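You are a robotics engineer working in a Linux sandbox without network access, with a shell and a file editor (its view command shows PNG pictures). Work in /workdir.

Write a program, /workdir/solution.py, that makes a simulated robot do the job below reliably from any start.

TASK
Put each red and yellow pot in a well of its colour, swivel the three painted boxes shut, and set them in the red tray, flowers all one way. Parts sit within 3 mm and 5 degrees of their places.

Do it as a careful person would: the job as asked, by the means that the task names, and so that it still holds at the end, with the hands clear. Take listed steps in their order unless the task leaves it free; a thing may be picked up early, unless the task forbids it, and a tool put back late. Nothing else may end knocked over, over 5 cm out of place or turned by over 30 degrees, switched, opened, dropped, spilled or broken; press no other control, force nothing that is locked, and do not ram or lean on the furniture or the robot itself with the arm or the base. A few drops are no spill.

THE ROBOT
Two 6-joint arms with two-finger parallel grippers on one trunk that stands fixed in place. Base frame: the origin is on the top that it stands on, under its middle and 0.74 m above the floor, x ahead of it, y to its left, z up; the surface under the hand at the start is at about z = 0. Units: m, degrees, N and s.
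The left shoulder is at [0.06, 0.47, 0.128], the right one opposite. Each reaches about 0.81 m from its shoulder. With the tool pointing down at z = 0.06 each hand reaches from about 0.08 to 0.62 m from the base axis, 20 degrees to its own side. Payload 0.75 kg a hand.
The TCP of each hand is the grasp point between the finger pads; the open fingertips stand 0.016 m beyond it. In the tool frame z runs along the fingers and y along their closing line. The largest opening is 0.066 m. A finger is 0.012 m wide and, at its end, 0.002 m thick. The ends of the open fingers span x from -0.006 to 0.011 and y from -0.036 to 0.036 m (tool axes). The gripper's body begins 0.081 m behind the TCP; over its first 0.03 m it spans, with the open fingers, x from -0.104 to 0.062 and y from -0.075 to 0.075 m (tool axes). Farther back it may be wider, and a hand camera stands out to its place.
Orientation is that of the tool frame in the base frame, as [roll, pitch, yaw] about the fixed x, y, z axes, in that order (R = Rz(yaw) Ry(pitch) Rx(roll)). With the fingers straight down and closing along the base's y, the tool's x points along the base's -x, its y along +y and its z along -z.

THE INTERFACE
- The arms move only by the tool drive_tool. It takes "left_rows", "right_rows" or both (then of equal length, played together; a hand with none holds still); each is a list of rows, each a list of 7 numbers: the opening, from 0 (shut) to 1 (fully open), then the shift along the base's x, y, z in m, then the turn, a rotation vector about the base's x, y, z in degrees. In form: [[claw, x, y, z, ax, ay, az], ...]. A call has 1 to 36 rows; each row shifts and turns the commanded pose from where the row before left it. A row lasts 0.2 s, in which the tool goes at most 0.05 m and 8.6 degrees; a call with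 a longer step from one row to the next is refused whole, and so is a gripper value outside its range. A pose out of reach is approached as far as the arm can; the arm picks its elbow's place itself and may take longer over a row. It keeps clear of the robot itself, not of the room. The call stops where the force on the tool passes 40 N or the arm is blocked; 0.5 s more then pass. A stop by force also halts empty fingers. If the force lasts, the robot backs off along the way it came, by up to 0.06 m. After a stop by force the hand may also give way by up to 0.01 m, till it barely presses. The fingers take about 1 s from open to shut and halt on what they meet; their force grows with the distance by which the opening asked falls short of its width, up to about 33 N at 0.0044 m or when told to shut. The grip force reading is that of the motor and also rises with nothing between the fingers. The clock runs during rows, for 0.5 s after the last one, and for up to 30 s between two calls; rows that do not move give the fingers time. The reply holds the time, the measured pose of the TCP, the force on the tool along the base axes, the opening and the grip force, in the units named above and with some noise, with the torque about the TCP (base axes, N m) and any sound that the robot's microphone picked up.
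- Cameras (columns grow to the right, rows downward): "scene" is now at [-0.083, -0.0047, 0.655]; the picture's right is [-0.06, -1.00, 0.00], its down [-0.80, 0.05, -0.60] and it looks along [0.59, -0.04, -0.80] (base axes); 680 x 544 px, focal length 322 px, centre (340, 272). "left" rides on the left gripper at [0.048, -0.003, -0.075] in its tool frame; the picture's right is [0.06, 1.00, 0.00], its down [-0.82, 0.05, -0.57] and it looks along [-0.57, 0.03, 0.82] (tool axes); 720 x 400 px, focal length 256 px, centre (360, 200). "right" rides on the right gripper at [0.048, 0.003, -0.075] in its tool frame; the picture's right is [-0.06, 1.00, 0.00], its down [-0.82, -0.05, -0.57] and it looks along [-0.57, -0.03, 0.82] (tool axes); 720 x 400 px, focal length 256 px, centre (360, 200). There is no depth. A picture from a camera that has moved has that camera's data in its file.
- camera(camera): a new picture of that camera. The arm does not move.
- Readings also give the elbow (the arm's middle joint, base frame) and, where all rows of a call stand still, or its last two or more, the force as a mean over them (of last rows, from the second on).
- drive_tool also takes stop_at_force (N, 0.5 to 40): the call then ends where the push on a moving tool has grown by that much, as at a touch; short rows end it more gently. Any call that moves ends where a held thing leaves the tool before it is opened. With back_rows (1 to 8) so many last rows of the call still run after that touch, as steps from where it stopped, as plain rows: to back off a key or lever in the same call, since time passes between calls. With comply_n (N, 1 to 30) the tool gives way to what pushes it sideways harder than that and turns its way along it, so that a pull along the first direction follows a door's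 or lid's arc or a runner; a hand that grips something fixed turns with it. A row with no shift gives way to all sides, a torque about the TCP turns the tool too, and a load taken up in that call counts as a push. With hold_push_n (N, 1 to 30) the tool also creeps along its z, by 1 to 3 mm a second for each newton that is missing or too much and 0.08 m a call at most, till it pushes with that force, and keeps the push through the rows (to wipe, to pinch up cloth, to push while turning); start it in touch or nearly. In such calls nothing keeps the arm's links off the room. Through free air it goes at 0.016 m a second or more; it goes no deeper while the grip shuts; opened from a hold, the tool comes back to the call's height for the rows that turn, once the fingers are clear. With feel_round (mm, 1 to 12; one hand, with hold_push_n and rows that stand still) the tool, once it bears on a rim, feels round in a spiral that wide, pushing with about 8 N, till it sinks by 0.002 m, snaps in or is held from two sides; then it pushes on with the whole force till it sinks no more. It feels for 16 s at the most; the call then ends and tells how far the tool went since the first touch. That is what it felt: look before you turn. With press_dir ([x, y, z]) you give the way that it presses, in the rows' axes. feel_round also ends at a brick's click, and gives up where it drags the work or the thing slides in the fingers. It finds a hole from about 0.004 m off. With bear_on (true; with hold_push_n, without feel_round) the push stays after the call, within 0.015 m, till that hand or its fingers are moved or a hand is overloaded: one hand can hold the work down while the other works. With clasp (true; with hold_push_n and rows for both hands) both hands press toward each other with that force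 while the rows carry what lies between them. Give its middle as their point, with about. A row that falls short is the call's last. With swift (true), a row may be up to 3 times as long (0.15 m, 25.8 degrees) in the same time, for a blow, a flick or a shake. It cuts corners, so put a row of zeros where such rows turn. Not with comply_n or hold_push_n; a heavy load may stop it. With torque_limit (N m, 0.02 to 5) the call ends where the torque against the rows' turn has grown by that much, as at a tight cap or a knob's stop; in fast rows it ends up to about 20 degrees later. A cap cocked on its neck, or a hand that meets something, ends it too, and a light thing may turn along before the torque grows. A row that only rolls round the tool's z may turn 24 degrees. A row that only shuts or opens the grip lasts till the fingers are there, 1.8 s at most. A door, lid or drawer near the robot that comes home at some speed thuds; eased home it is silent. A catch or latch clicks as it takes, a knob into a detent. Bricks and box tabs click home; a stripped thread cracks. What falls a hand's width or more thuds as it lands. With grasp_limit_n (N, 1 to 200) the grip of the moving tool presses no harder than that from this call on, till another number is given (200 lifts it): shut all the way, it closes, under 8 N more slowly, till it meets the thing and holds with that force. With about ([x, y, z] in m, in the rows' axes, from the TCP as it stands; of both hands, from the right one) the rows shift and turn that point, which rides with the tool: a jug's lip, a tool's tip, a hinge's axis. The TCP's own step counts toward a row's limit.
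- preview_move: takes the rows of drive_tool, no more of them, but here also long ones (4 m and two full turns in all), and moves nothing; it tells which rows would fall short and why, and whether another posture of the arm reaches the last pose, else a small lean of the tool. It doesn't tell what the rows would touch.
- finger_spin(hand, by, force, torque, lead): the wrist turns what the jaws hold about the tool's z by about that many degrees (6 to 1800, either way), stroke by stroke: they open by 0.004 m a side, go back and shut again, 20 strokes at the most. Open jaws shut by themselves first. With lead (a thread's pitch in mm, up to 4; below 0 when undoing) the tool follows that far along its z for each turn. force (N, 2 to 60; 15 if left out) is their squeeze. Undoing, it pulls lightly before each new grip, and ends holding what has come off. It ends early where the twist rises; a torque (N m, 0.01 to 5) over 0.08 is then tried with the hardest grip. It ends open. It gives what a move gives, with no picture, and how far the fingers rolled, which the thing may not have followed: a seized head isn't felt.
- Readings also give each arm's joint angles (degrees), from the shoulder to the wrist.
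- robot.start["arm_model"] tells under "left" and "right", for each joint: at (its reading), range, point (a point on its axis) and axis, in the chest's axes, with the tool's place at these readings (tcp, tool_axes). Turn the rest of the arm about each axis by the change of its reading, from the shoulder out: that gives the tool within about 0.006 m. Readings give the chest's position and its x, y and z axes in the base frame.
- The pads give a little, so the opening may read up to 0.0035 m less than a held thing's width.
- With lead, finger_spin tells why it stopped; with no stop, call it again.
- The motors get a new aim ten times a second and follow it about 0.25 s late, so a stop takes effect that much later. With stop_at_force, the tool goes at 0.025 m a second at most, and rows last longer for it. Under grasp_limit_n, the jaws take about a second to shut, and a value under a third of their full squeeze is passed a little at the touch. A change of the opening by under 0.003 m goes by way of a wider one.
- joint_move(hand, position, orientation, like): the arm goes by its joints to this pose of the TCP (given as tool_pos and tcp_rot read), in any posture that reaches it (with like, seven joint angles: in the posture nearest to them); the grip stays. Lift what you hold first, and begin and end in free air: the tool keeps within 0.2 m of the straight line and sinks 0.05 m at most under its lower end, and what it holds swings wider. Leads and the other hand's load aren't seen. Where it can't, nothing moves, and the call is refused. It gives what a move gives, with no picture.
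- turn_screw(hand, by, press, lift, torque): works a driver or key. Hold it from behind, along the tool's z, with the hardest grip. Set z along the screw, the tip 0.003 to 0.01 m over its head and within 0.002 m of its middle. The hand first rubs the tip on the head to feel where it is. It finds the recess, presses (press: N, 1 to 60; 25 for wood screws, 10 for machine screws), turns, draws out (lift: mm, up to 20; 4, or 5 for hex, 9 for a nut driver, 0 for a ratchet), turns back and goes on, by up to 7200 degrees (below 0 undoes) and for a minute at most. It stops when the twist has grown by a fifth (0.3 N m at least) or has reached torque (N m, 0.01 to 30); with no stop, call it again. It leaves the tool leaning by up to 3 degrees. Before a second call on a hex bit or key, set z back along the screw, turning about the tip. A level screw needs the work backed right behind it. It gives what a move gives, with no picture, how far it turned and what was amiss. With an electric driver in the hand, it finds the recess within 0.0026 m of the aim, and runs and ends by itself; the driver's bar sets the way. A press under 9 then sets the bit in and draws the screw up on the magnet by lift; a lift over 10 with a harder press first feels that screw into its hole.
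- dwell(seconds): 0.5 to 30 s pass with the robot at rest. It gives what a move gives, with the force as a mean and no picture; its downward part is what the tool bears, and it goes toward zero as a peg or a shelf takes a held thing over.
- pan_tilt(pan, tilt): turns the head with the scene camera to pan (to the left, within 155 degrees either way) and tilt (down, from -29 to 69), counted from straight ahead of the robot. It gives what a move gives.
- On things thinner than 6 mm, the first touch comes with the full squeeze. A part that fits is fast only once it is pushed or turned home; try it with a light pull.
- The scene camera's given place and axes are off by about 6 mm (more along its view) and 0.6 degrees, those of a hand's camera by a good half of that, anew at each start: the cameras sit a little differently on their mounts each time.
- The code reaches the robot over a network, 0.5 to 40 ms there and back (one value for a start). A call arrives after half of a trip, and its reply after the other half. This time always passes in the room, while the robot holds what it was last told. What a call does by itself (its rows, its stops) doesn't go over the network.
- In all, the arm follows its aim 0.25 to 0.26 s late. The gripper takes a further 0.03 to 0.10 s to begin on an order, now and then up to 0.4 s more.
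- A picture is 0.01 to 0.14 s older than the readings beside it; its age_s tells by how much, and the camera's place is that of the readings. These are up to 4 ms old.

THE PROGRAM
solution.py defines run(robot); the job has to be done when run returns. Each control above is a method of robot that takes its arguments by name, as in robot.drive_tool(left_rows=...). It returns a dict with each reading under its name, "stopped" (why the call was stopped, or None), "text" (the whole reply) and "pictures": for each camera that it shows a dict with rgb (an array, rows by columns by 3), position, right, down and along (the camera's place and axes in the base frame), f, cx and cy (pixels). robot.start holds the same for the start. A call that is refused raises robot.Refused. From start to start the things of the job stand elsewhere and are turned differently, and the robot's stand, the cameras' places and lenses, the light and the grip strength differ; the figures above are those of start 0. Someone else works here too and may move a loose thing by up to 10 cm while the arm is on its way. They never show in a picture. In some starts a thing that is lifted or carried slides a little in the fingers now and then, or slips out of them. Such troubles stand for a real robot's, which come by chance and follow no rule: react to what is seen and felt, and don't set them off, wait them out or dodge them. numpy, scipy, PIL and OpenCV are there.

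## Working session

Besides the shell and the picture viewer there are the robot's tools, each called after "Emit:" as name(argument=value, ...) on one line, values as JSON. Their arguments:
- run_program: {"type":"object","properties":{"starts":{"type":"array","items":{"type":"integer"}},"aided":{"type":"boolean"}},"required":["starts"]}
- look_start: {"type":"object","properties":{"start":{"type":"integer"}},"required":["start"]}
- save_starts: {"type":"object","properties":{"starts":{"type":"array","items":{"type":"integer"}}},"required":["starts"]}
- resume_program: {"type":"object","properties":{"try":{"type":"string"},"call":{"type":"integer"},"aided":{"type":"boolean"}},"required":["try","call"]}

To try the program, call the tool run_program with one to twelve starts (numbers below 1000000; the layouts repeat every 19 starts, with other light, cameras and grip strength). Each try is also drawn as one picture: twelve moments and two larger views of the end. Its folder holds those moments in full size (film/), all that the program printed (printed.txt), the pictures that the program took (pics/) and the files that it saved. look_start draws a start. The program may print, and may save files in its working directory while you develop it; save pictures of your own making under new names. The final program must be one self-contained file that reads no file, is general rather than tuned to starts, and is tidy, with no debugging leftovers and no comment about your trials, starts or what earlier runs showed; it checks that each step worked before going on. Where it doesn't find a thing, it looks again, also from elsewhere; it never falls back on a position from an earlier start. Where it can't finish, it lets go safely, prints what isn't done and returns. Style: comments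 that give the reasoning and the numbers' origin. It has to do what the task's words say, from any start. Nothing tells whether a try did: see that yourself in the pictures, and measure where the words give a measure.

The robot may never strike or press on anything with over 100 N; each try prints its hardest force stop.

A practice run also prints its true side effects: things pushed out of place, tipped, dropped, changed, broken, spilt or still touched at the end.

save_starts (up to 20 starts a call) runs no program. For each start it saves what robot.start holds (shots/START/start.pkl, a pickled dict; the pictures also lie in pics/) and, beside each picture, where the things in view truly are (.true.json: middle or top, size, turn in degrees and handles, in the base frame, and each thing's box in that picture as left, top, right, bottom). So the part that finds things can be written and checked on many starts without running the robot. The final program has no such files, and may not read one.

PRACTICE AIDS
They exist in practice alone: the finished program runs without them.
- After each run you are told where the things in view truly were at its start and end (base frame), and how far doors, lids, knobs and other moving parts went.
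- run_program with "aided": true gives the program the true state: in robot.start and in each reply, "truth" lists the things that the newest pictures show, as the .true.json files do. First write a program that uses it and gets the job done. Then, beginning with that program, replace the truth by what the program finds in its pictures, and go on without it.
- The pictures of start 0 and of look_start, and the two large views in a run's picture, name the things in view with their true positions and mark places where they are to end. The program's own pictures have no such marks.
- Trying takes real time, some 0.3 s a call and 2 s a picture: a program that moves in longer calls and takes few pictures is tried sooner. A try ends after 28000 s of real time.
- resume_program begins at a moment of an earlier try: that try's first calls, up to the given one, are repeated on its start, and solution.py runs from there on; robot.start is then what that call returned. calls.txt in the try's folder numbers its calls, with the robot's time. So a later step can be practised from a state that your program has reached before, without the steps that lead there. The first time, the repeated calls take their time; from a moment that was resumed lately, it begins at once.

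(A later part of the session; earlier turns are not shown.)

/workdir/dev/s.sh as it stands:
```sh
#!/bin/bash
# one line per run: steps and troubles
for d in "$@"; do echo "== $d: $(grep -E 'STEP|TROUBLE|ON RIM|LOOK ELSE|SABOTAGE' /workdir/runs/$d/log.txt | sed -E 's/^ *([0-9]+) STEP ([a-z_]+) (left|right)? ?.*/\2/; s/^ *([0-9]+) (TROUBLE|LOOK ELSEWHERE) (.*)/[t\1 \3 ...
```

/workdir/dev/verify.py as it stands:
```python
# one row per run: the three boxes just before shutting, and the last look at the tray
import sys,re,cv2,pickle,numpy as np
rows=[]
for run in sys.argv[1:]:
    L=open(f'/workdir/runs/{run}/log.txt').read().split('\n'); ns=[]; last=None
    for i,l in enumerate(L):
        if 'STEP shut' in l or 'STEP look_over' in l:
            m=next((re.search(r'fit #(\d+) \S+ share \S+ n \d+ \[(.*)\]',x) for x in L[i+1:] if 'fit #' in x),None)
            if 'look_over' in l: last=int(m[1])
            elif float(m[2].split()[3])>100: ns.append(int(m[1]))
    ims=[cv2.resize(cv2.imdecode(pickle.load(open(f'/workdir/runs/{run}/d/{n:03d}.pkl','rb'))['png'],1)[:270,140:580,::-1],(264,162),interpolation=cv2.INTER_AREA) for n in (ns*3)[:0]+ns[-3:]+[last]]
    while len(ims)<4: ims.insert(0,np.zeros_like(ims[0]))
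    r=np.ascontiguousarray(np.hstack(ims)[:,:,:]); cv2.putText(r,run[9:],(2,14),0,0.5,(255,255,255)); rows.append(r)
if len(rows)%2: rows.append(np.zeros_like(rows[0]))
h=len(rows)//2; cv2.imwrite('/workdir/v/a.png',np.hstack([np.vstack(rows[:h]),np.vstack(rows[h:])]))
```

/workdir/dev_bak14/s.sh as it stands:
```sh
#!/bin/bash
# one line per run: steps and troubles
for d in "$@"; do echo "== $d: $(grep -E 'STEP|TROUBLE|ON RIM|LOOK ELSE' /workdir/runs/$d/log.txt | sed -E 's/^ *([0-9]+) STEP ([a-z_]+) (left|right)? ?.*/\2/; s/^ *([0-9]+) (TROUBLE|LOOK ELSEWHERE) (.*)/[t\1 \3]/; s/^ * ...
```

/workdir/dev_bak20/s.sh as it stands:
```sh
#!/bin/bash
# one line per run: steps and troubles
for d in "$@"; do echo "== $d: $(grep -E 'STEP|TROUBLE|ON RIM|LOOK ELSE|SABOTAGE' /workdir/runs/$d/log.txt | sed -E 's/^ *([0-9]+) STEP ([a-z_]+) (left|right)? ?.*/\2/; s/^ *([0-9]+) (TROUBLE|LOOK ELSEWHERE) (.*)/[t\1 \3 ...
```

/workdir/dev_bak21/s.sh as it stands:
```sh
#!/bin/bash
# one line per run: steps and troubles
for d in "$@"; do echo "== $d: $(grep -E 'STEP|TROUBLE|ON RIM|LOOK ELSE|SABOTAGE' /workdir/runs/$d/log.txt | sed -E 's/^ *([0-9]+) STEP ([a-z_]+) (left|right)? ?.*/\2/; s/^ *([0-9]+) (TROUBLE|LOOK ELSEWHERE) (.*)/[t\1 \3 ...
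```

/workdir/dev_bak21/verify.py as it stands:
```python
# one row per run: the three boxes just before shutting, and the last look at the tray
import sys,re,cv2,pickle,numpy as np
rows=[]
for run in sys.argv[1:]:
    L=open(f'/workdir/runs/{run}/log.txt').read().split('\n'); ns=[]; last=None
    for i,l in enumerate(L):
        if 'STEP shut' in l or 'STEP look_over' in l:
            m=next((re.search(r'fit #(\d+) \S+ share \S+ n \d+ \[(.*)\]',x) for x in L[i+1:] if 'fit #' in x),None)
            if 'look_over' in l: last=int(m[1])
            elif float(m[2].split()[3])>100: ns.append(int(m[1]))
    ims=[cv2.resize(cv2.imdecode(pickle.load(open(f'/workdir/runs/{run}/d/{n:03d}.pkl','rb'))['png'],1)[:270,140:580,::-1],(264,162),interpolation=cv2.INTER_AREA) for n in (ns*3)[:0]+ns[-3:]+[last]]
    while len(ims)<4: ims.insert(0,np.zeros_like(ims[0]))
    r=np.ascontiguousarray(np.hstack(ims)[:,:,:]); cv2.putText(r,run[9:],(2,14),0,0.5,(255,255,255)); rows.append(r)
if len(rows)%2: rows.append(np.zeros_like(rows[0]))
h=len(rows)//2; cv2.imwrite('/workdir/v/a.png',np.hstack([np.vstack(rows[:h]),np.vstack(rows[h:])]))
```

Emit:
run_program(starts=[1012,1013,1014,1015,1016,1017,1018,1020,1021,1022,1023,1024])

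```text
start 1012: the program ran to its end; ended at 542 s after 297 calls; force stops 0; side effects: none; picture: runs/023_start1012/film.png
truly, at the start (base frame, m): red gift tray middle [0.25, 0.123, 0.008], turned -164.0 degrees; painted pine box middle [0.236, 0.307, 0.013], turned 10.0 degrees; yellow pot middle [0.275, -0.005, 0.009], turned 83.0 degrees; red pot middle [0.114, -0.184, 0.009], turned 52.0 degrees; painted pine box middle [0.43, 0.116, 0.013], turned 78.0 degrees; yellow pot middle [0.498, -0.356, 0.009], turned 94.0 degrees; red pot middle [0.242, -0.255, 0.009], turned 176.0 degrees; painted pine box middle [0.351, -0.137, 0.013], turned -127.0 degrees; yellow pot middle [0.264, -0.122, 0.009], turned -94.0 degrees; red pot middle [0.382, -0.258, 0.009], turned 65.0 degrees; painted swivel lid middle [0.409, 0.03, 0.03], turned to 130.0 degrees (shut 0.0, open 135.0); painted swivel lid middle [0.406, -0.068, 0.03], turned to 130.0 degrees (shut 0.0, open 135.0); painted swivel lid middle [0.149, 0.294, 0.03], turned to 130.0 degrees (shut 0.0, open 135.0); gift set leaflet middle [0.606, 0.049, 0.133], turned -87.0 degrees; brass top nut middle [0.298, -0.43, 0.023], turned -90.0 degrees; green bead middle [0.293, -0.505, 0.028], turned -90.0 degrees
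truly, at the end (base frame, m): red gift tray middle [0.256, 0.127, 0.008], turned -164.0 degrees; painted pine box middle [0.256, 0.126, 0.017], turned -74.0 degrees; painted pine box middle [0.32, 0.145, 0.017], turned -74.0 degrees; painted pine box middle [0.19, 0.109, 0.017], turned -75.0 degrees; green bead middle [0.293, -0.505, 0.028], turned -90.0 degrees; brass top nut middle [0.298, -0.43, 0.023], turned -90.0 degrees; red bead middle [0.293, -0.585, 0.02], turned -90.0 degrees; short lamp arm middle [0.388, -0.515, 0.012], turned -88.0 degrees; long lamp arm middle [0.463, -0.525, 0.012], turned -88.0 degrees; marble lamp base middle [0.338, -0.75, 0.084], turned -90.0 degrees; painted swivel lid middle [0.32, 0.145, 0.034], turned to 0.0 degrees (shut 0.0, open 135.0); painted swivel lid middle [0.256, 0.126, 0.034], turned to 0.0 degrees (shut 0.0, open 135.0); painted swivel lid middle [0.19, 0.109, 0.034], turned to 0.0 degrees (shut 0.0, open 135.0)
truly, parts that move: painted swivel lid turns from 0 (shut) to 135 (open) degrees: 130 at the start, 130 to 130 on the way, 130 at the end; painted swivel lid turns from 0 (shut) to 135 (open) degrees: 130 at the start, 130 to 130 on the way, 130 at the end; painted swivel lid turns from 0 (shut) to 135 (open) degrees: 130 at the start, 130 to 130 on the way, 130 at the end; painted swivel lid turns from 0 (shut) to 135 (open) degrees: 130 at the start, 130 to 130.1 on the way, 130.1 at the end; painted swivel lid turns from 0 (shut) to 135 (open) degrees: 130.1 at the start, 130.1 to 130.1 on the way, 130.1 at the end; painted swivel lid turns from 0 (shut) to 135 (open) degrees: 130.3 at the start, 130.3 to 130.3 on the way, 130.3 at the end; painted swivel lid turns from 0 (shut) to 135 (open) degrees: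 130.1 at the start, 130.1 to 130.1 on the way, 130.1 at the end; painted swivel lid turns from 0 (shut) to 135 (open) degrees: -0 at the start, -0 to -0 on the way, -0 at the end
Done.

start 1013: the program ran to its end; ended at 561 s after 340 calls; force stops 0; side effects: none; picture: runs/023_start1013/film.png
truly, at the start (base frame, m): red gift tray middle [0.327, 0.006, 0.008], turned -89.0 degrees; painted pine box middle [0.131, 0.297, 0.013], turned 92.0 degrees; yellow pot middle [0.431, -0.055, 0.009], turned -70.0 degrees; red pot middle [0.141, -0.129, 0.009], turned 153.0 degrees; painted pine box middle [0.296, 0.204, 0.013], turned -122.0 degrees; yellow pot middle [0.536, -0.241, 0.009], turned -6.0 degrees; red pot middle [0.089, -0.199, 0.009], turned -83.0 degrees; painted pine box middle [0.147, -0.02, 0.013], turned -123.0 degrees; yellow pot middle [0.394, -0.155, 0.009], turned -148.0 degrees; red pot middle [0.283, -0.158, 0.009], turned 9.0 degrees; painted swivel lid middle [0.198, 0.052, 0.03], turned to 130.0 degrees (shut 0.0, open 135.0); painted swivel lid middle [0.344, 0.278, 0.03], turned to 130.0 degrees (shut 0.0, open 135.0); gift set leaflet middle [0.585, 0.02, 0.133], turned -90.0 degrees; painted swivel lid middle [0.131, 0.208, 0.03], turned to 130.0 degrees (shut 0.0, open 135.0); brass top nut middle [0.248, -0.43, 0.023], turned -90.0 degrees; short lamp arm middle [0.338, -0.515, 0.012], turned -88.0 degrees
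truly, at the end (base frame, m): red gift tray middle [0.327, 0.008, 0.008], turned -88.0 degrees; painted pine box middle [0.327, 0.007, 0.017], turned -178.0 degrees; painted pine box middle [0.325, 0.075, 0.017], turned -178.0 degrees; painted pine box middle [0.329, -0.059, 0.017], turned -178.0 degrees; green bead middle [0.243, -0.505, 0.028], turned -90.0 degrees; brass top nut middle [0.248, -0.43, 0.023], turned -90.0 degrees; red bead middle [0.243, -0.585, 0.02], turned -90.0 degrees; short lamp arm middle [0.338, -0.515, 0.012], turned -88.0 degrees; long lamp arm middle [0.413, -0.525, 0.012], turned -88.0 degrees; marble lamp base middle [0.288, -0.75, 0.084], turned -90.0 degrees
truly, parts that move: painted swivel lid turns from 0 (shut) to 135 (open) degrees: 130 at the start, 130 to 130 on the way, 130 at the end; painted swivel lid turns from 0 (shut) to 135 (open) degrees: 130 at the start, 130 to 130 on the way, 130 at the end; painted swivel lid turns from 0 (shut) to 135 (open) degrees: 130 at the start, 130 to 130 on the way, 130 at the end; painted swivel lid turns from 0 (shut) to 135 (open) degrees: 130 at the start, -0 to 130.7 on the way, -0 at the end; painted swivel lid turns from 0 (shut) to 135 (open) degrees: 130.1 at the start, 130.1 to 130.1 on the way, 130.1 at the end; painted swivel lid turns from 0 (shut) to 135 (open) degrees: 130.1 at the start, 130.1 to 130.1 on the way, 130.1 at the end; painted swivel lid turns from 0 (shut) to 135 (open) degrees: 130.3 at the start, 130.3 to 130.3 on the way, 130.3 at the end; painted swivel lid turns from 0 (shut) to 135 (open) degrees: 130.3 at the start, 130.3 to 130.3 on the way, 130.3 at the end
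Done.

start 1014: the program ran to its end; ended at 465 s after 258 calls; force stops 0; side effects: none; picture: runs/023_start1014/film.png
truly, at the start (base frame, m): red gift tray middle [0.289, 0.088, 0.008], turned -102.0 degrees; painted pine box middle [0.207, 0.325, 0.013], turned -119.0 degrees; yellow pot middle [0.479, 0.002, 0.009], turned 127.0 degrees; red pot middle [0.3, -0.144, 0.009], turned -145.0 degrees; painted pine box middle [0.44, 0.306, 0.013], turned 108.0 degrees; yellow pot middle [0.542, -0.232, 0.009], turned 77.0 degrees; red pot middle [0.147, -0.295, 0.009], turned -145.0 degrees; painted pine box middle [0.408, -0.19, 0.013], turned -57.0 degrees; yellow pot middle [0.074, -0.075, 0.009], turned -54.0 degrees; red pot middle [0.124, -0.197, 0.009], turned 171.0 degrees; painted swivel lid middle [0.362, -0.114, 0.03], turned to 130.0 degrees (shut 0.0, open 135.0); painted swivel lid middle [0.465, 0.222, 0.03], turned to 130.0 degrees (shut 0.0, open 135.0); gift set leaflet middle [0.635, 0.07, 0.133], turned -90.0 degrees; painted swivel lid middle [0.253, 0.4, 0.03], turned to 130.0 degrees (shut 0.0, open 135.0); brass top nut middle [0.298, -0.38, 0.023], turned -90.0 degrees; green bead middle [0.293, -0.455, 0.028], turned -90.0 degrees
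truly, at the end (base frame, m): red gift tray middle [0.289, 0.088, 0.008], turned -102.0 degrees; painted pine box middle [0.303, 0.154, 0.017], turned 169.0 degrees; painted pine box middle [0.289, 0.088, 0.017], turned 168.0 degrees; painted pine box middle [0.275, 0.021, 0.017], turned 168.0 degrees; green bead middle [0.293, -0.455, 0.028], turned -90.0 degrees; red bead middle [0.293, -0.535, 0.02], turned -90.0 degrees; brass top nut middle [0.298, -0.38, 0.023], turned -90.0 degrees; short lamp arm middle [0.388, -0.465, 0.012], turned -88.0 degrees; long lamp arm middle [0.463, -0.475, 0.012], turned -88.0 degrees; marble lamp base middle [0.338, -0.7, 0.084], turned -90.0 degrees; painted swivel lid middle [0.303, 0.154, 0.034], turned to 0.0 degrees (shut 0.0, open 135.0); painted swivel lid middle [0.289, 0.088, 0.034], turned to 0.1 degrees (shut 0.0, open 135.0)
truly, parts that move: painted swivel lid turns from 0 (shut) to 135 (open) degrees: 130 at the start, -0 to 130 on the way, -0 at the end; painted swivel lid turns from 0 (shut) to 135 (open) degrees: 130 at the start, 130 to 130 on the way, 130 at the end; painted swivel lid turns from 0 (shut) to 135 (open) degrees: 130 at the start, 130 to 130 on the way, 130 at the end; painted swivel lid turns from 0 (shut) to 135 (open) degrees: 130 at the start, 130 to 130 on the way, 130 at the end; painted swivel lid turns from 0 (shut) to 135 (open) degrees: 130 at the start, 130 to 130 on the way, 130 at the end; painted swivel lid turns from 0 (shut) to 135 (open) degrees: 130 at the start, 130 to 130 on the way, 130 at the end; painted swivel lid turns from 0 (shut) to 135 (open) degrees: 130 at the start, 130 to 130 on the way, 130 at the end; painted swivel lid turns from 0 (shut) to 135 (open) degrees: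 130 at the start, 130 to 130 on the way, 130 at the end
Done.

start 1015: the program ran to its end; ended at 694 s after 396 calls; force stops 0; side effects: none; picture: runs/023_start1015/film.png
truly, at the start (base frame, m): red gift tray middle [0.384, 0.144, 0.008], turned -72.0 degrees; painted pine box middle [0.207, 0.298, 0.013], turned -175.0 degrees; yellow pot middle [0.09, -0.082, 0.009], turned -177.0 degrees; red pot middle [0.252, 0.121, 0.009], turned -95.0 degrees; painted pine box middle [0.344, 0.434, 0.013], turned -29.0 degrees; yellow pot middle [0.15, 0.09, 0.009], turned 16.0 degrees; red pot middle [0.189, -0.079, 0.009], turned 153.0 degrees; painted pine box middle [0.288, -0.094, 0.013], turned -24.0 degrees; yellow pot middle [0.364, -0.236, 0.009], turned -65.0 degrees; red pot middle [0.226, -0.277, 0.009], turned -176.0 degrees; painted swivel lid middle [0.209, -0.055, 0.03], turned to 130.0 degrees (shut 0.0, open 135.0); painted swivel lid middle [0.295, 0.304, 0.03], turned to 130.0 degrees (shut 0.0, open 135.0); brass top nut middle [0.298, -0.33, 0.023], turned -90.0 degrees; gift set leaflet middle [0.635, 0.12, 0.133], turned -90.0 degrees; green bead middle [0.293, -0.405, 0.028], turned -90.0 degrees; painted swivel lid middle [0.268, 0.479, 0.03], turned to 130.0 degrees (shut 0.0, open 135.0)
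truly, at the end (base frame, m): red gift tray middle [0.37, 0.189, 0.008], turned -64.0 degrees; painted pine box middle [0.342, 0.25, 0.017], turned 25.0 degrees; painted pine box middle [0.369, 0.188, 0.017], turned 25.0 degrees; painted pine box middle [0.4, 0.127, 0.017], turned 26.0 degrees; green bead middle [0.293, -0.405, 0.028], turned -90.0 degrees; red bead middle [0.293, -0.485, 0.02], turned -90.0 degrees; brass top nut middle [0.298, -0.33, 0.023], turned -90.0 degrees; short lamp arm middle [0.388, -0.415, 0.012], turned -88.0 degrees; marble lamp base middle [0.338, -0.65, 0.084], turned -90.0 degrees; painted swivel lid middle [0.342, 0.25, 0.034], turned to 0.0 degrees (shut 0.0, open 135.0); long lamp arm middle [0.463, -0.425, 0.012], turned -88.0 degrees; painted swivel lid middle [0.369, 0.188, 0.034], turned to 0.0 degrees (shut 0.0, open 135.0); painted swivel lid middle [0.4, 0.127, 0.034], turned to -0.0 degrees (shut 0.0, open 135.0)
truly, parts that move: painted swivel lid turns from 0 (shut) to 135 (open) degrees: 130 at the start, 130 to 130 on the way, 130 at the end; painted swivel lid turns from 0 (shut) to 135 (open) degrees: 130 at the start, 130 to 130 on the way, 130 at the end; painted swivel lid turns from 0 (shut) to 135 (open) degrees: 130 at the start, 130 to 130 on the way, 130 at the end; painted swivel lid turns from 0 (shut) to 135 (open) degrees: 130 at the start, 130 to 130 on the way, 130 at the end; painted swivel lid turns from 0 (shut) to 135 (open) degrees: 130 at the start, 130 to 130 on the way, 130 at the end; painted swivel lid turns from 0 (shut) to 135 (open) degrees: 130 at the start, 130 to 130 on the way, 130 at the end; painted swivel lid turns from 0 (shut) to 135 (open) degrees: 130 at the start, 130 to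 130 on the way, 130 at the end; painted swivel lid turns from 0 (shut) to 135 (open) degrees: 130 at the start, 130 to 130 on the way, 130 at the end
Setback: the tray is not where it was
Setback: the tray is not where it was
Done.

start 1016: the program ran to its end; ended at 591 s after 314 calls; force stops 0; side effects: none; picture: runs/023_start1016/film.png
truly, at the start (base frame, m): red gift tray middle [0.342, 0.094, 0.008], turned -74.0 degrees; painted pine box middle [0.323, 0.367, 0.013], turned 14.0 degrees; yellow pot middle [0.205, 0.097, 0.009], turned 23.0 degrees; red pot middle [0.275, -0.158, 0.009], turned -78.0 degrees; painted pine box middle [0.136, 0.226, 0.013], turned 148.0 degrees; yellow pot middle [0.233, -0.078, 0.009], turned -17.0 degrees; red pot middle [0.363, -0.125, 0.009], turned 148.0 degrees; painted pine box middle [0.489, -0.042, 0.013], turned 75.0 degrees; yellow pot middle [0.443, -0.142, 0.009], turned 129.0 degrees; red pot middle [0.061, -0.133, 0.009], turned -160.0 degrees; painted swivel lid middle [0.463, -0.126, 0.03], turned to 130.0 degrees (shut 0.0, open 135.0); painted swivel lid middle [0.209, 0.177, 0.03], turned to 130.0 degrees (shut 0.0, open 135.0); painted swivel lid middle [0.237, 0.348, 0.03], turned to 130.0 degrees (shut 0.0, open 135.0); brass top nut middle [0.298, -0.28, 0.023], turned -90.0 degrees; gift set leaflet middle [0.635, 0.17, 0.133], turned -90.0 degrees; green bead middle [0.293, -0.355, 0.028], turned -90.0 degrees
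truly, at the end (base frame, m): red gift tray middle [0.343, 0.093, 0.008], turned -74.0 degrees; painted pine box middle [0.325, 0.158, 0.017], turned -164.0 degrees; painted pine box middle [0.343, 0.092, 0.017], turned -164.0 degrees; painted pine box middle [0.361, 0.027, 0.017], turned -164.0 degrees; red bead middle [0.293, -0.435, 0.02], turned -90.0 degrees; green bead middle [0.293, -0.355, 0.028], turned -90.0 degrees; marble lamp base middle [0.338, -0.6, 0.084], turned -90.0 degrees; short lamp arm middle [0.388, -0.365, 0.012], turned -88.0 degrees; brass top nut middle [0.298, -0.28, 0.023], turned -90.0 degrees; long lamp arm middle [0.463, -0.375, 0.012], turned -88.0 degrees; painted swivel lid middle [0.325, 0.158, 0.034], turned to 0.0 degrees (shut 0.0, open 135.0); lamp tree leaflet middle [0.635, -0.6, 0.133], turned -90.0 degrees; painted swivel lid middle [0.343, 0.092, 0.034], turned to 0.0 degrees (shut 0.0, open 135.0)
truly, parts that move: painted swivel lid turns from 0 (shut) to 135 (open) degrees: 130 at the start, 130 to 130 on the way, 130 at the end; painted swivel lid turns from 0 (shut) to 135 (open) degrees: 130 at the start, 130 to 130 on the way, 130 at the end; painted swivel lid turns from 0 (shut) to 135 (open) degrees: 130 at the start, 130 to 130 on the way, 130 at the end; painted swivel lid turns from 0 (shut) to 135 (open) degrees: 130 at the start, 129.9 to 130 on the way, 130 at the end; painted swivel lid turns from 0 (shut) to 135 (open) degrees: 130 at the start, 130 to 130 on the way, 130 at the end; painted swivel lid turns from 0 (shut) to 135 (open) degrees: 130 at the start, 130 to 130 on the way, 130 at the end; painted swivel lid turns from 0 (shut) to 135 (open) degrees: 130 at the start, 130 to 130 on the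 way, 130 at the end; painted swivel lid turns from 0 (shut) to 135 (open) degrees: 130 at the start, 130 to 130 on the way, 130 at the end
Done.

start 1017: the program ran to its end; ended at 498 s after 288 calls; force stops 0; side effects: none; picture: runs/023_start1017/film.png
truly, at the start (base frame, m): red gift tray middle [0.191, 0.051, 0.008], turned -34.0 degrees; painted pine box middle [0.213, 0.252, 0.013], turned -61.0 degrees; yellow pot middle [0.323, -0.157, 0.009], turned 157.0 degrees; red pot middle [0.389, 0.12, 0.009], turned -174.0 degrees; painted pine box middle [0.35, 0.246, 0.013], turned 76.0 degrees; yellow pot middle [0.227, -0.226, 0.009], turned 13.0 degrees; red pot middle [0.425, 0.013, 0.009], turned -86.0 degrees; painted pine box middle [0.455, -0.301, 0.013], turned 166.0 degrees; yellow pot middle [0.036, -0.144, 0.009], turned -86.0 degrees; red pot middle [0.213, -0.375, 0.009], turned 129.0 degrees; painted swivel lid middle [0.326, 0.16, 0.03], turned to 130.0 degrees (shut 0.0, open 135.0); gift set leaflet middle [0.579, 0.048, 0.133], turned -92.0 degrees; painted swivel lid middle [0.173, 0.331, 0.03], turned to 130.0 degrees (shut 0.0, open 135.0); painted swivel lid middle [0.54, -0.326, 0.03], turned to 130.0 degrees (shut 0.0, open 135.0); brass top nut middle [0.248, -0.43, 0.023], turned -90.0 degrees; green bead middle [0.243, -0.505, 0.028], turned -90.0 degrees
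truly, at the end (base frame, m): red gift tray middle [0.19, 0.05, 0.008], turned -34.0 degrees; painted pine box middle [0.247, 0.012, 0.017], turned -124.0 degrees; painted pine box middle [0.135, 0.088, 0.017], turned -123.0 degrees; painted pine box middle [0.19, 0.052, 0.017], turned -124.0 degrees; green bead middle [0.243, -0.505, 0.028], turned -90.0 degrees; brass top nut middle [0.248, -0.43, 0.023], turned -90.0 degrees; red bead middle [0.243, -0.585, 0.02], turned -90.0 degrees; short lamp arm middle [0.338, -0.515, 0.012], turned -88.0 degrees; long lamp arm middle [0.413, -0.525, 0.012], turned -88.0 degrees; marble lamp base middle [0.288, -0.75, 0.084], turned -90.0 degrees
truly, parts that move: painted swivel lid turns from 0 (shut) to 135 (open) degrees: 130 at the start, 130 to 130 on the way, 130 at the end; painted swivel lid turns from 0 (shut) to 135 (open) degrees: 130 at the start, 130 to 130 on the way, 130 at the end; painted swivel lid turns from 0 (shut) to 135 (open) degrees: 130 at the start, 130 to 130 on the way, 130 at the end; painted swivel lid turns from 0 (shut) to 135 (open) degrees: 130 at the start, -0 to 130 on the way, -0 at the end; painted swivel lid turns from 0 (shut) to 135 (open) degrees: -0 at the start, -0 to -0 on the way, -0 at the end; painted swivel lid turns from 0 (shut) to 135 (open) degrees: 130 at the start, 130 to 130 on the way, 130 at the end; painted swivel lid turns from 0 (shut) to 135 (open) degrees: 130 at the start, 130 to 130 on the way, 130 at the end; painted swivel lid turns from 0 (shut) to 135 (open) degrees: 130 at the start, 130 to 130 on the way, 130 at the end
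Done.

start 1018: the program ran to its end; ended at 552 s after 312 calls; force stops 0; side effects: none; picture: runs/023_start1018/film.png
truly, at the start (base frame, m): red gift tray middle [0.361, 0.064, 0.008], turned 148.0 degrees; painted pine box middle [0.172, 0.227, 0.013], turned -76.0 degrees; yellow pot middle [0.225, -0.359, 0.009], turned 55.0 degrees; red pot middle [0.107, 0.028, 0.009], turned 24.0 degrees; painted pine box middle [0.461, 0.342, 0.013], turned 136.0 degrees; yellow pot middle [0.142, 0.084, 0.009], turned 0.0 degrees; red pot middle [0.253, -0.213, 0.009], turned -49.0 degrees; painted pine box middle [0.435, -0.278, 0.013], turned 82.0 degrees; yellow pot middle [0.356, -0.099, 0.009], turned 158.0 degrees; red pot middle [0.449, -0.149, 0.009], turned 1.0 degrees; painted swivel lid middle [0.523, 0.279, 0.03], turned to 130.0 degrees (shut 0.0, open 135.0); painted swivel lid middle [0.153, 0.313, 0.03], turned to 130.0 degrees (shut 0.0, open 135.0); gift set leaflet middle [0.619, -0.007, 0.133], turned -89.0 degrees; painted swivel lid middle [0.419, -0.365, 0.03], turned to 130.0 degrees (shut 0.0, open 135.0); brass top nut middle [0.298, -0.43, 0.023], turned -90.0 degrees; green bead middle [0.293, -0.505, 0.028], turned -90.0 degrees
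truly, at the end (base frame, m): red gift tray middle [0.364, 0.063, 0.008], turned 148.0 degrees; painted pine box middle [0.365, 0.062, 0.017], turned -122.0 degrees; painted pine box middle [0.307, 0.098, 0.017], turned -122.0 degrees; painted pine box middle [0.421, 0.027, 0.017], turned -122.0 degrees; green bead middle [0.293, -0.505, 0.028], turned -90.0 degrees; brass top nut middle [0.298, -0.43, 0.023], turned -90.0 degrees; red bead middle [0.293, -0.585, 0.02], turned -90.0 degrees; short lamp arm middle [0.388, -0.515, 0.012], turned -88.0 degrees; long lamp arm middle [0.463, -0.525, 0.012], turned -88.0 degrees; marble lamp base middle [0.338, -0.75, 0.084], turned -90.0 degrees; painted swivel lid middle [0.307, 0.098, 0.034], turned to 0.0 degrees (shut 0.0, open 135.0)
truly, parts that move: painted swivel lid turns from 0 (shut) to 135 (open) degrees: 130 at the start, 130 to 130 on the way, 130 at the end; painted swivel lid turns from 0 (shut) to 135 (open) degrees: 130 at the start, 130 to 130 on the way, 130 at the end; painted swivel lid turns from 0 (shut) to 135 (open) degrees: 130 at the start, 130 to 130 on the way, 130 at the end; painted swivel lid turns from 0 (shut) to 135 (open) degrees: 130 at the start, -0 to 130.1 on the way, 0 at the end; painted swivel lid turns from 0 (shut) to 135 (open) degrees: 130.1 at the start, 130.1 to 130.1 on the way, 130.1 at the end; painted swivel lid turns from 0 (shut) to 135 (open) degrees: 130 at the start, 130 to 130 on the way, 130 at the end; painted swivel lid turns from 0 (shut) to 135 (open) degrees: 130 at the start, 130 to 130 on the way, 130 at the end; painted swivel lid turns from 0 (shut) to 135 (open) degrees: -0 at the start, -0 to -0 on the way, -0 at the end
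Setback: the tray is not where it was
Done.

start 1020: the program ran to its end; ended at 523 s after 306 calls; force stops 0; side effects: none; picture: runs/023_start1020/film.png
truly, at the start (base frame, m): red gift tray middle [0.367, 0.008, 0.008], turned -134.0 degrees; painted pine box middle [0.351, 0.274, 0.013], turned -165.0 degrees; yellow pot middle [0.199, -0.073, 0.009], turned 82.0 degrees; red pot middle [0.198, 0.033, 0.009], turned -113.0 degrees; painted pine box middle [0.172, 0.246, 0.013], turned -52.0 degrees; yellow pot middle [0.242, -0.243, 0.009], turned 36.0 degrees; red pot middle [0.217, -0.172, 0.009], turned 27.0 degrees; painted pine box middle [0.432, -0.226, 0.013], turned 56.0 degrees; yellow pot middle [0.317, -0.317, 0.009], turned 0.0 degrees; red pot middle [0.097, -0.258, 0.009], turned -59.0 degrees; short lamp arm middle [0.388, -0.515, 0.012], turned -88.0 degrees; green bead middle [0.293, -0.505, 0.028], turned -90.0 degrees; long lamp arm middle [0.463, -0.525, 0.012], turned -88.0 degrees; brass top nut middle [0.298, -0.43, 0.023], turned -90.0 degrees; red bead middle [0.293, -0.585, 0.02], turned -90.0 degrees; painted swivel lid middle [0.38, -0.297, 0.03], turned to 130.0 degrees (shut 0.0, open 135.0)
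truly, at the end (base frame, m): red gift tray middle [0.368, 0.011, 0.008], turned -135.0 degrees; painted pine box middle [0.416, 0.061, 0.017], turned -45.0 degrees; painted pine box middle [0.368, 0.012, 0.017], turned -45.0 degrees; painted pine box middle [0.321, -0.036, 0.017], turned -45.0 degrees; green bead middle [0.293, -0.505, 0.028], turned -90.0 degrees; brass top nut middle [0.298, -0.43, 0.023], turned -90.0 degrees; red bead middle [0.293, -0.585, 0.02], turned -90.0 degrees; short lamp arm middle [0.388, -0.515, 0.012], turned -88.0 degrees; long lamp arm middle [0.463, -0.525, 0.012], turned -88.0 degrees; marble lamp base middle [0.338, -0.75, 0.084], turned -90.0 degrees
truly, parts that move: painted swivel lid turns from 0 (shut) to 135 (open) degrees: 130 at the start, -0 to 130.1 on the way, -0 at the end; painted swivel lid turns from 0 (shut) to 135 (open) degrees: 130 at the start, 130 to 130 on the way, 130 at the end; painted swivel lid turns from 0 (shut) to 135 (open) degrees: 130 at the start, 130 to 130 on the way, 130 at the end; painted swivel lid turns from 0 (shut) to 135 (open) degrees: 130 at the start, 130 to 130 on the way, 130 at the end; painted swivel lid turns from 0 (shut) to 135 (open) degrees: 130 at the start, 130 to 130 on the way, 130 at the end; painted swivel lid turns from 0 (shut) to 135 (open) degrees: 131 at the start, 131 to 131 on the way, 131 at the end; painted swivel lid turns from 0 (shut) to 135 (open) degrees: 131 at the start, 131 to 131 on the way, 131 at the end; painted swivel lid turns from 0 (shut) to 135 (open) degrees: 130.1 at the start, 130.1 to 130.1 on the way, 130.1 at the end
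Setback: the red pot is not where it was
Done.

start 1021: the program ran to its end; ended at 580 s after 333 calls; force stops 0; side effects: none; picture: runs/023_start1021/film.png
truly, at the start (base frame, m): red gift tray middle [0.354, 0.074, 0.008], turned -177.0 degrees; painted pine box middle [0.313, 0.4, 0.013], turned -145.0 degrees; yellow pot middle [0.349, -0.242, 0.009], turned -94.0 degrees; red pot middle [0.473, -0.196, 0.009], turned -129.0 degrees; painted pine box middle [0.289, 0.284, 0.013], turned 161.0 degrees; yellow pot middle [0.185, 0.181, 0.009], turned 143.0 degrees; red pot middle [0.15, -0.03, 0.009], turned -31.0 degrees; painted pine box middle [0.175, -0.139, 0.013], turned 71.0 degrees; yellow pot middle [0.176, 0.064, 0.009], turned 42.0 degrees; red pot middle [0.184, -0.272, 0.009], turned -57.0 degrees; painted swivel lid middle [0.371, 0.253, 0.03], turned to 130.0 degrees (shut 0.0, open 135.0); painted swivel lid middle [0.143, -0.222, 0.03], turned to 130.0 degrees (shut 0.0, open 135.0); brass top nut middle [0.298, -0.38, 0.023], turned -90.0 degrees; gift set leaflet middle [0.628, 0.071, 0.133], turned -90.0 degrees; painted swivel lid middle [0.387, 0.448, 0.03], turned to 130.0 degrees (shut 0.0, open 135.0); green bead middle [0.293, -0.455, 0.028], turned -90.0 degrees
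truly, at the end (base frame, m): red gift tray middle [0.354, 0.075, 0.008], turned -178.0 degrees; painted pine box middle [0.285, 0.073, 0.017], turned 92.0 degrees; painted pine box middle [0.354, 0.075, 0.017], turned 92.0 degrees; painted pine box middle [0.421, 0.078, 0.017], turned 93.0 degrees; green bead middle [0.293, -0.455, 0.028], turned -90.0 degrees; red bead middle [0.293, -0.535, 0.02], turned -90.0 degrees; brass top nut middle [0.298, -0.38, 0.023], turned -90.0 degrees; short lamp arm middle [0.388, -0.465, 0.012], turned -88.0 degrees; long lamp arm middle [0.463, -0.475, 0.012], turned -88.0 degrees; marble lamp base middle [0.338, -0.7, 0.084], turned -90.0 degrees
truly, parts that move: painted swivel lid turns from 0 (shut) to 135 (open) degrees: 130 at the start, 130 to 130 on the way, 130 at the end; painted swivel lid turns from 0 (shut) to 135 (open) degrees: 130 at the start, 130 to 130 on the way, 130 at the end; painted swivel lid turns from 0 (shut) to 135 (open) degrees: 130 at the start, 130 to 130 on the way, 130 at the end; painted swivel lid turns from 0 (shut) to 135 (open) degrees: 130 at the start, -0 to 130 on the way, 0.1 at the end; painted swivel lid turns from 0 (shut) to 135 (open) degrees: 130 at the start, 130 to 130 on the way, 130 at the end; painted swivel lid turns from 0 (shut) to 135 (open) degrees: 130 at the start, 130 to 130 on the way, 130 at the end; painted swivel lid turns from 0 (shut) to 135 (open) degrees: -0 at the start, -0 to -0 on the way, -0 at the end; painted swivel lid turns from 0 (shut) to 135 (open) degrees: -0 at the start, -0 to -0 on the way, -0 at the end
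Setback: the tray is not where it was
Setback: the tray is not where it was
Done.

start 1022: the program ran to its end; ended at 538 s after 318 calls; force stops 0; side effects: none; picture: runs/023_start1022/film.png
truly, at the start (base frame, m): red gift tray middle [0.329, 0.08, 0.008], turned 176.0 degrees; painted pine box middle [0.102, 0.276, 0.013], turned -18.0 degrees; yellow pot middle [0.08, 0.161, 0.009], turned -154.0 degrees; red pot middle [0.322, 0.199, 0.009], turned 99.0 degrees; painted pine box middle [0.259, 0.318, 0.013], turned -109.0 degrees; yellow pot middle [0.29, -0.086, 0.009], turned 101.0 degrees; red pot middle [0.204, -0.09, 0.009], turned -54.0 degrees; painted pine box middle [0.332, -0.177, 0.013], turned 98.0 degrees; yellow pot middle [0.244, -0.186, 0.009], turned -124.0 degrees; red pot middle [0.072, -0.063, 0.009], turned -149.0 degrees; long lamp arm middle [0.413, -0.425, 0.012], turned -88.0 degrees; short lamp arm middle [0.338, -0.415, 0.012], turned -88.0 degrees; gift set leaflet middle [0.559, 0.187, 0.133], turned -91.0 degrees; painted swivel lid middle [0.29, 0.401, 0.03], turned to 130.0 degrees (shut 0.0, open 135.0); red bead middle [0.243, -0.485, 0.02], turned -90.0 degrees; green bead middle [0.243, -0.405, 0.028], turned -90.0 degrees
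truly, at the end (base frame, m): red gift tray middle [0.328, 0.081, 0.008], turned 176.0 degrees; painted pine box middle [0.329, 0.08, 0.017], turned -94.0 degrees; painted pine box middle [0.397, 0.076, 0.017], turned -94.0 degrees; painted pine box middle [0.261, 0.087, 0.017], turned -94.0 degrees; green bead middle [0.243, -0.405, 0.028], turned -90.0 degrees; red bead middle [0.243, -0.485, 0.02], turned -90.0 degrees; short lamp arm middle [0.338, -0.415, 0.012], turned -88.0 degrees; brass top nut middle [0.248, -0.33, 0.023], turned -90.0 degrees; long lamp arm middle [0.413, -0.425, 0.012], turned -88.0 degrees; marble lamp base middle [0.288, -0.65, 0.084], turned -90.0 degrees; lamp tree leaflet middle [0.585, -0.65, 0.133], turned -90.0 degrees; gift set leaflet middle [0.559, 0.187, 0.133], turned -91.0 degrees
truly, parts that move: painted swivel lid turns from 0 (shut) to 135 (open) degrees: 130 at the start, -0 to 130.2 on the way, -0 at the end; painted swivel lid turns from 0 (shut) to 135 (open) degrees: 130 at the start, 130 to 130 on the way, 130 at the end; painted swivel lid turns from 0 (shut) to 135 (open) degrees: 130 at the start, 130 to 130 on the way, 130 at the end; painted swivel lid turns from 0 (shut) to 135 (open) degrees: 130 at the start, 130 to 130 on the way, 130 at the end; painted swivel lid turns from 0 (shut) to 135 (open) degrees: 130.2 at the start, 130.2 to 130.2 on the way, 130.2 at the end; painted swivel lid turns from 0 (shut) to 135 (open) degrees: 130 at the start, 130 to 130.1 on the way, 130.1 at the end; painted swivel lid turns from 0 (shut) to 135 (open) degrees: 4.5 at the start, 4.5 to 4.5 on the way, 4.5 at the end; painted swivel lid turns from 0 (shut) to 135 (open) degrees: -0 at the start, -0 to -0 on the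 way, -0 at the end
Done.

start 1023: the program ran to its end; ended at 493 s after 291 calls; force stops 0; side effects: none; picture: runs/023_start1023/film.png
truly, at the start (base frame, m): red gift tray middle [0.346, 0.064, 0.008], turned -91.0 degrees; painted pine box middle [0.258, 0.306, 0.013], turned -13.0 degrees; yellow pot middle [0.468, -0.11, 0.009], turned 109.0 degrees; red pot middle [0.24, 0.031, 0.009], turned -93.0 degrees; painted pine box middle [0.434, 0.29, 0.013], turned -161.0 degrees; yellow pot middle [0.14, 0.085, 0.009], turned -47.0 degrees; red pot middle [0.265, -0.286, 0.009], turned 155.0 degrees; painted pine box middle [0.374, -0.155, 0.013], turned 116.0 degrees; yellow pot middle [0.215, -0.032, 0.009], turned 15.0 degrees; red pot middle [0.277, -0.104, 0.009], turned -169.0 degrees; painted swivel lid middle [0.411, -0.236, 0.03], turned to 130.0 degrees (shut 0.0, open 135.0); painted swivel lid middle [0.518, 0.317, 0.03], turned to 130.0 degrees (shut 0.0, open 135.0); gift set leaflet middle [0.622, 0.026, 0.133], turned -87.0 degrees; painted swivel lid middle [0.172, 0.329, 0.03], turned to 130.0 degrees (shut 0.0, open 135.0); brass top nut middle [0.298, -0.43, 0.023], turned -90.0 degrees; green bead middle [0.293, -0.505, 0.028], turned -90.0 degrees
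truly, at the end (base frame, m): red gift tray middle [0.345, 0.064, 0.008], turned -91.0 degrees; painted pine box middle [0.347, 0.132, 0.017], turned 179.0 degrees; painted pine box middle [0.345, 0.064, 0.017], turned 179.0 degrees; painted pine box middle [0.344, -0.003, 0.017], turned 179.0 degrees; green bead middle [0.293, -0.505, 0.028], turned -90.0 degrees; brass top nut middle [0.298, -0.43, 0.023], turned -90.0 degrees; red bead middle [0.293, -0.585, 0.02], turned -90.0 degrees; short lamp arm middle [0.388, -0.515, 0.012], turned -88.0 degrees; long lamp arm middle [0.463, -0.525, 0.012], turned -88.0 degrees; marble lamp base middle [0.338, -0.75, 0.084], turned -90.0 degrees; painted swivel lid middle [0.347, 0.132, 0.034], turned to 0.0 degrees (shut 0.0, open 135.0)
truly, parts that move: painted swivel lid turns from 0 (shut) to 135 (open) degrees: 130 at the start, 130 to 130 on the way, 130 at the end; painted swivel lid turns from 0 (shut) to 135 (open) degrees: 130 at the start, 130 to 130.2 on the way, 130.2 at the end; painted swivel lid turns from 0 (shut) to 135 (open) degrees: 130 at the start, 130 to 130 on the way, 130 at the end; painted swivel lid turns from 0 (shut) to 135 (open) degrees: 130 at the start, 0 to 130 on the way, 0 at the end; painted swivel lid turns from 0 (shut) to 135 (open) degrees: 130 at the start, 130 to 130 on the way, 130 at the end; painted swivel lid turns from 0 (shut) to 135 (open) degrees: -0 at the start, -0 to -0 on the way, 0 at the end; painted swivel lid turns from 0 (shut) to 135 (open) degrees: 130 at the start, 130 to 130 on the way, 130 at the end; painted swivel lid turns from 0 (shut) to 135 (open) degrees: 130 at the start, 130 to 130 on the way, 130 at the end
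Done.

start 1024: the program ran to its end; ended at 548 s after 295 calls; force stops 0; side effects: none; picture: runs/023_start1024/film.png
truly, at the start (base frame, m): red gift tray middle [0.39, 0.184, 0.008], turned -75.0 degrees; painted pine box middle [0.227, 0.449, 0.013], turned 127.0 degrees; yellow pot middle [0.214, 0.09, 0.009], turned -62.0 degrees; red pot middle [0.416, -0.07, 0.009], turned 60.0 degrees; painted pine box middle [0.453, 0.414, 0.013], turned 64.0 degrees; yellow pot middle [0.401, 0.026, 0.009], turned 176.0 degrees; red pot middle [0.088, -0.036, 0.009], turned 107.0 degrees; painted pine box middle [0.259, -0.039, 0.013], turned 103.0 degrees; yellow pot middle [0.374, -0.258, 0.009], turned 50.0 degrees; red pot middle [0.296, -0.19, 0.009], turned 161.0 degrees; painted swivel lid middle [0.276, -0.125, 0.03], turned to 130.0 degrees (shut 0.0, open 135.0); painted swivel lid middle [0.412, 0.335, 0.03], turned to 130.0 degrees (shut 0.0, open 135.0); painted swivel lid middle [0.278, 0.377, 0.03], turned to 130.0 degrees (shut 0.0, open 135.0); gift set leaflet middle [0.607, 0.032, 0.133], turned -94.0 degrees; brass top nut middle [0.298, -0.33, 0.023], turned -90.0 degrees; green bead middle [0.293, -0.405, 0.028], turned -90.0 degrees
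truly, at the end (base frame, m): red gift tray middle [0.39, 0.185, 0.008], turned -75.0 degrees; painted pine box middle [0.408, 0.119, 0.017], turned -166.0 degrees; painted pine box middle [0.373, 0.252, 0.017], turned -166.0 degrees; painted pine box middle [0.39, 0.186, 0.017], turned -166.0 degrees; green bead middle [0.293, -0.405, 0.028], turned -90.0 degrees; red bead middle [0.293, -0.485, 0.02], turned -90.0 degrees; brass top nut middle [0.298, -0.33, 0.023], turned -90.0 degrees; short lamp arm middle [0.388, -0.415, 0.012], turned -88.0 degrees; marble lamp base middle [0.338, -0.65, 0.084], turned -90.0 degrees; long lamp arm middle [0.463, -0.425, 0.012], turned -88.0 degrees; painted swivel lid middle [0.373, 0.252, 0.034], turned to 0.0 degrees (shut 0.0, open 135.0); painted swivel lid middle [0.39, 0.185, 0.034], turned to 0.2 degrees (shut 0.0, open 135.0); lamp tree leaflet middle [0.635, -0.65, 0.133], turned -90.0 degrees
truly, parts that move: painted swivel lid turns from 0 (shut) to 135 (open) degrees: 130 at the start, 130 to 130 on the way, 130 at the end; painted swivel lid turns from 0 (shut) to 135 (open) degrees: 130 at the start, 130 to 130 on the way, 130 at the end; painted swivel lid turns from 0 (shut) to 135 (open) degrees: 130 at the start, 130 to 130 on the way, 130 at the end; painted swivel lid turns from 0 (shut) to 135 (open) degrees: 129.9 at the start, 129.9 to 129.9 on the way, 129.9 at the end; painted swivel lid turns from 0 (shut) to 135 (open) degrees: 129.9 at the start, -0 to 129.9 on the way, 0 at the end; painted swivel lid turns from 0 (shut) to 135 (open) degrees: 130.4 at the start, 130.4 to 130.4 on the way, 130.4 at the end; painted swivel lid turns from 0 (shut) to 135 (open) degrees: 130 at the start, 130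 to 130 on the way, 130 at the end; painted swivel lid turns from 0 (shut) to 135 (open) degrees: -0 at the start, -0 to -0 on the way, -0 at the end
Setback: the red pot is not where it was
Done.
```

```bash
cd /workdir/runs; ../dev/s.sh 023*; python3 ../dev/verify.py 023*; for s in 1015 1018 1021; do echo == $s; grep -B7 -A3 "TROUBLE" 023_start$s/log.txt | grep -v "  drive" | cut -c1-230; done
```

```text
== 023_start1012: calibrate calibrate fill fill fill fill fill carry_aside fill shut shut carry_aside shut shut seat look_over seat look_over seat look_over 
== 023_start1013: calibrate calibrate fill fill fill fill fill carry_aside fill shut shut carry_aside shut seat RIM403 RIM409 RIM418 RIM426 RIM433 look_over seat look_over seat RIM523 RIM532 look_over 
== 023_start1014: calibrate calibrate fill fill fill fill fill fill shut shut shut seat look_over seat look_over seat look_over 
== 023_start1015: calibrate calibrate hunt carry_aside fill fill fill fill fill fill shut shut shut seat look_over seat RIM416 look_over carry_aside carry_aside carry_aside seat [t536 the tray is not where it was ] look_over carry_aside seat [t604 the tray is not where it was ] look_over carry_aside seat look_over 
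== 023_start1016: calibrate calibrate hunt hunt hunt hunt carry_aside fill fill fill fill fill fill shut shut carry_aside shut seat look_over seat look_over seat look_over 
== 023_start1017: calibrate calibrate fill fill fill fill fill fill shut carry_aside shut shut seat RIM357 RIM364 look_over seat RIM417 look_over seat look_over 
== 023_start1018: calibrate calibrate fill fill fill fill fill carry_aside fill shut shut carry_aside shut seat look_over seat look_over seat [t477 the tray is not where it was ] look_over seat look_over 
== 023_start1020: calibrate calibrate fill [t43 the red pot is not where it was ] fill fill fill fill fill carry_aside fill shut shut carry_aside shut seat RIM396 look_over seat look_over seat RIM492 look_over 
== 023_start1021: calibrate calibrate fill fill fill fill fill carry_aside fill shut shut shut seat look_over seat look_over seat [t441 the tray is not where it was ] look_over seat [t500 the tray is not where it was ] look_over seat look_over 
== 023_start1022: calibrate calibrate fill fill fill fill fill fill shut shut carry_aside shut seat look_over seat look_over seat RIM482 RIM493 RIM503 RIM509 look_over 
== 023_start1023: calibrate calibrate fill fill fill fill fill fill shut carry_aside shut carry_aside shut seat look_over seat RIM421 look_over seat look_over 
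== 023_start1024: calibrate calibrate fill [t49 the red pot is not where it was ] fill fill fill fill fill fill shut shut carry_aside shut seat look_over seat look_over seat look_over 
== 1015
  530   fit #104 box share 0.90 n 72 [ 389.9 -142.9   61.3    0.2   -0.5   -0.4    0.1    0.3    0.1    0.4]
  532 gripped box 0.0473 [ 0.1  1.1 -1. ] [12.5  0.  15.4]
  532 travel right [422.9  75.4  71.4] yaw 19 room 0.016 z [32.1 32.1 32.  32.  45.9 45.8 71.4]
  536   fit #105 hold box share 0.25 n 16 [-0.9  0.1 -2.7 -0.3 -4.2 -0.4  2.2]
  536   fit #105 tray share 0.00 n 0 [402.8 135.   18.6   0.    0.    0.    0.    8.    8.    5.7]
  536 TROUBLE the tray is not where it was 
  536 travel right [ 391.  -141.    44.7] yaw 61 room 0.016 z [67.6 47.6 46.5 46.3 32.1 32.  44.7]
  540   fit #106 hold box share 0.88 n 57 [ 1.1 -0.1  0.2 -0.  -0.2  0.2  0.1]
--
  599 gripped box 0.0471 [-0.9  0.3  1. ] [-0.2  0.  24.9]
  599 travel right [407.8  70.3  72.7] yaw 19 room 0.016 z [33.1 33.1 33.1 33.1 33.1 33.1 47.  47.  52.7 72.7]
  604   fit #118 hold box share 0.41 n 39 [-0.8 -0.4 -0.8 -0.2 -0.9 -0.5  0.3]
  604   fit #118 tray-L share 0.35 n 22 [411.4 139.7  26.1   0.    4.6   0.1  -0.    0.6   1.6   0.5]
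  604 TROUBLE the tray is not where it was 
  604 travel right [ 380.6 -221.4   44.9] yaw 59 room 0.016 z [68.6 48.6 47.4 47.2 32.9 32.7 32.4 32.2 44.9]
  609   fit #119 hold box share 0.80 n 76 [ 0.3  0.   0.8 -0.3  0.5 -0.5  0.4]
== 1018
  468   fit #92 box share 0.87 n 94 [ 441.5 -280.3   62.     0.1   -0.3    0.2   -0.3    0.1    0.1    0.1]
  469 gripped box 0.0468 [ 0.4 -0.2  0.8] [-6.8  0.  18.5]
  469 travel right [403.9  11.2  66.9] yaw 57 room 0.016 z [27.5 27.4 27.4 27.4 27.4 27.4 34.3 34.3 34.3 41.3 41.3 41.3 41.2 41.2 46.9 66.9]
  477   fit #93 hold box share 0.57 n 56 [ 0.2 -0.1  0.3 -0.1  0.  -0.   0.1]
  477   slid
  477   fit #93 tray share 0.79 n 11 [346.9  49.7  56.6   0.   -0.9   0.1   0.    4.5   6.7   1.4]
  477 TROUBLE the tray is not where it was 
  477 travel right [ 447.7 -269.1   40.5] yaw -118 room 0.016 z [63.3 43.3 41.9 41.9 41.9 41.9 41.8 34.8 34.7 34.7 27.7 27.6 27.6 27.6 27.5 40.5]
  485   fit #94 hold box share 0.84 n 82 [ 0.   0.   0.2  0.2  0.1 -0.1  0.1]
== 1021
  436 gripped box 0.047 [-0.1  0.6  0.8] [-7.3  0.  18.5]
  436 travel left [422.4  82.   66.7] yaw -88 room 0.016 z [27.1 27.1 27.1 27.1 42.  62.  62.  62.  62.  66.7]
  441   fit #86 hold box share 0.86 n 81 [ 0.3  0.1 -0.1 -0.3 -0.3 -0.3 -0. ]
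  441   slid
  441   fit #86 tray share 0.75 n 12 [354.9  86.  -88.4   0.    0.4   0.    0.    0.9   8.    1.6]
  441 TROUBLE the tray is not where it was 
  441 travel left [ 192.9 -137.3   40. ] yaw -125 room 0.016 z [66.2 62.2 62.1 62.1 62.1 62.1 27.  27.  27.  40. ]
  447   fit #87 hold box share 0.91 n 86 [-0.1  0.  -0.1  0.1  0.2 -0.  -0. ]
--
  498   fit #94 hold box share 0.72 n 34 [-0.1  0.  -0.2  0.3  0.5 -0.1  0.4]
  498   fit #94 tray share 0.49 n 75 [352.7  65.9 -88.4   0.    0.6  -0.4   1.    0.6   0.5   0.1]
  498 offset [-1.2  0.4 -1.9] -1.0
  500   fit #95 hold box share 0.93 n 41 [ 0.6  0.  -0.3  0.1 -1.   0.   0.3]
  500   fit #95 tray share 0.00 n 0 [354.5  66.1 -88.4   0.    0.    0.    0.    8.    8.    5.7]
  500 TROUBLE the tray is not where it was 
  500 travel left [ 194.5 -137.5   40. ] yaw 56 room 0.016 z [63.3 63.3 63.2 63.  62.9 62.7 27.5 27.3 27.2 40. ]
  506   fit #96 hold box share 0.85 n 39 [-0.6 -0.   0.5  0.4  0.5  0.1  0.4]
```

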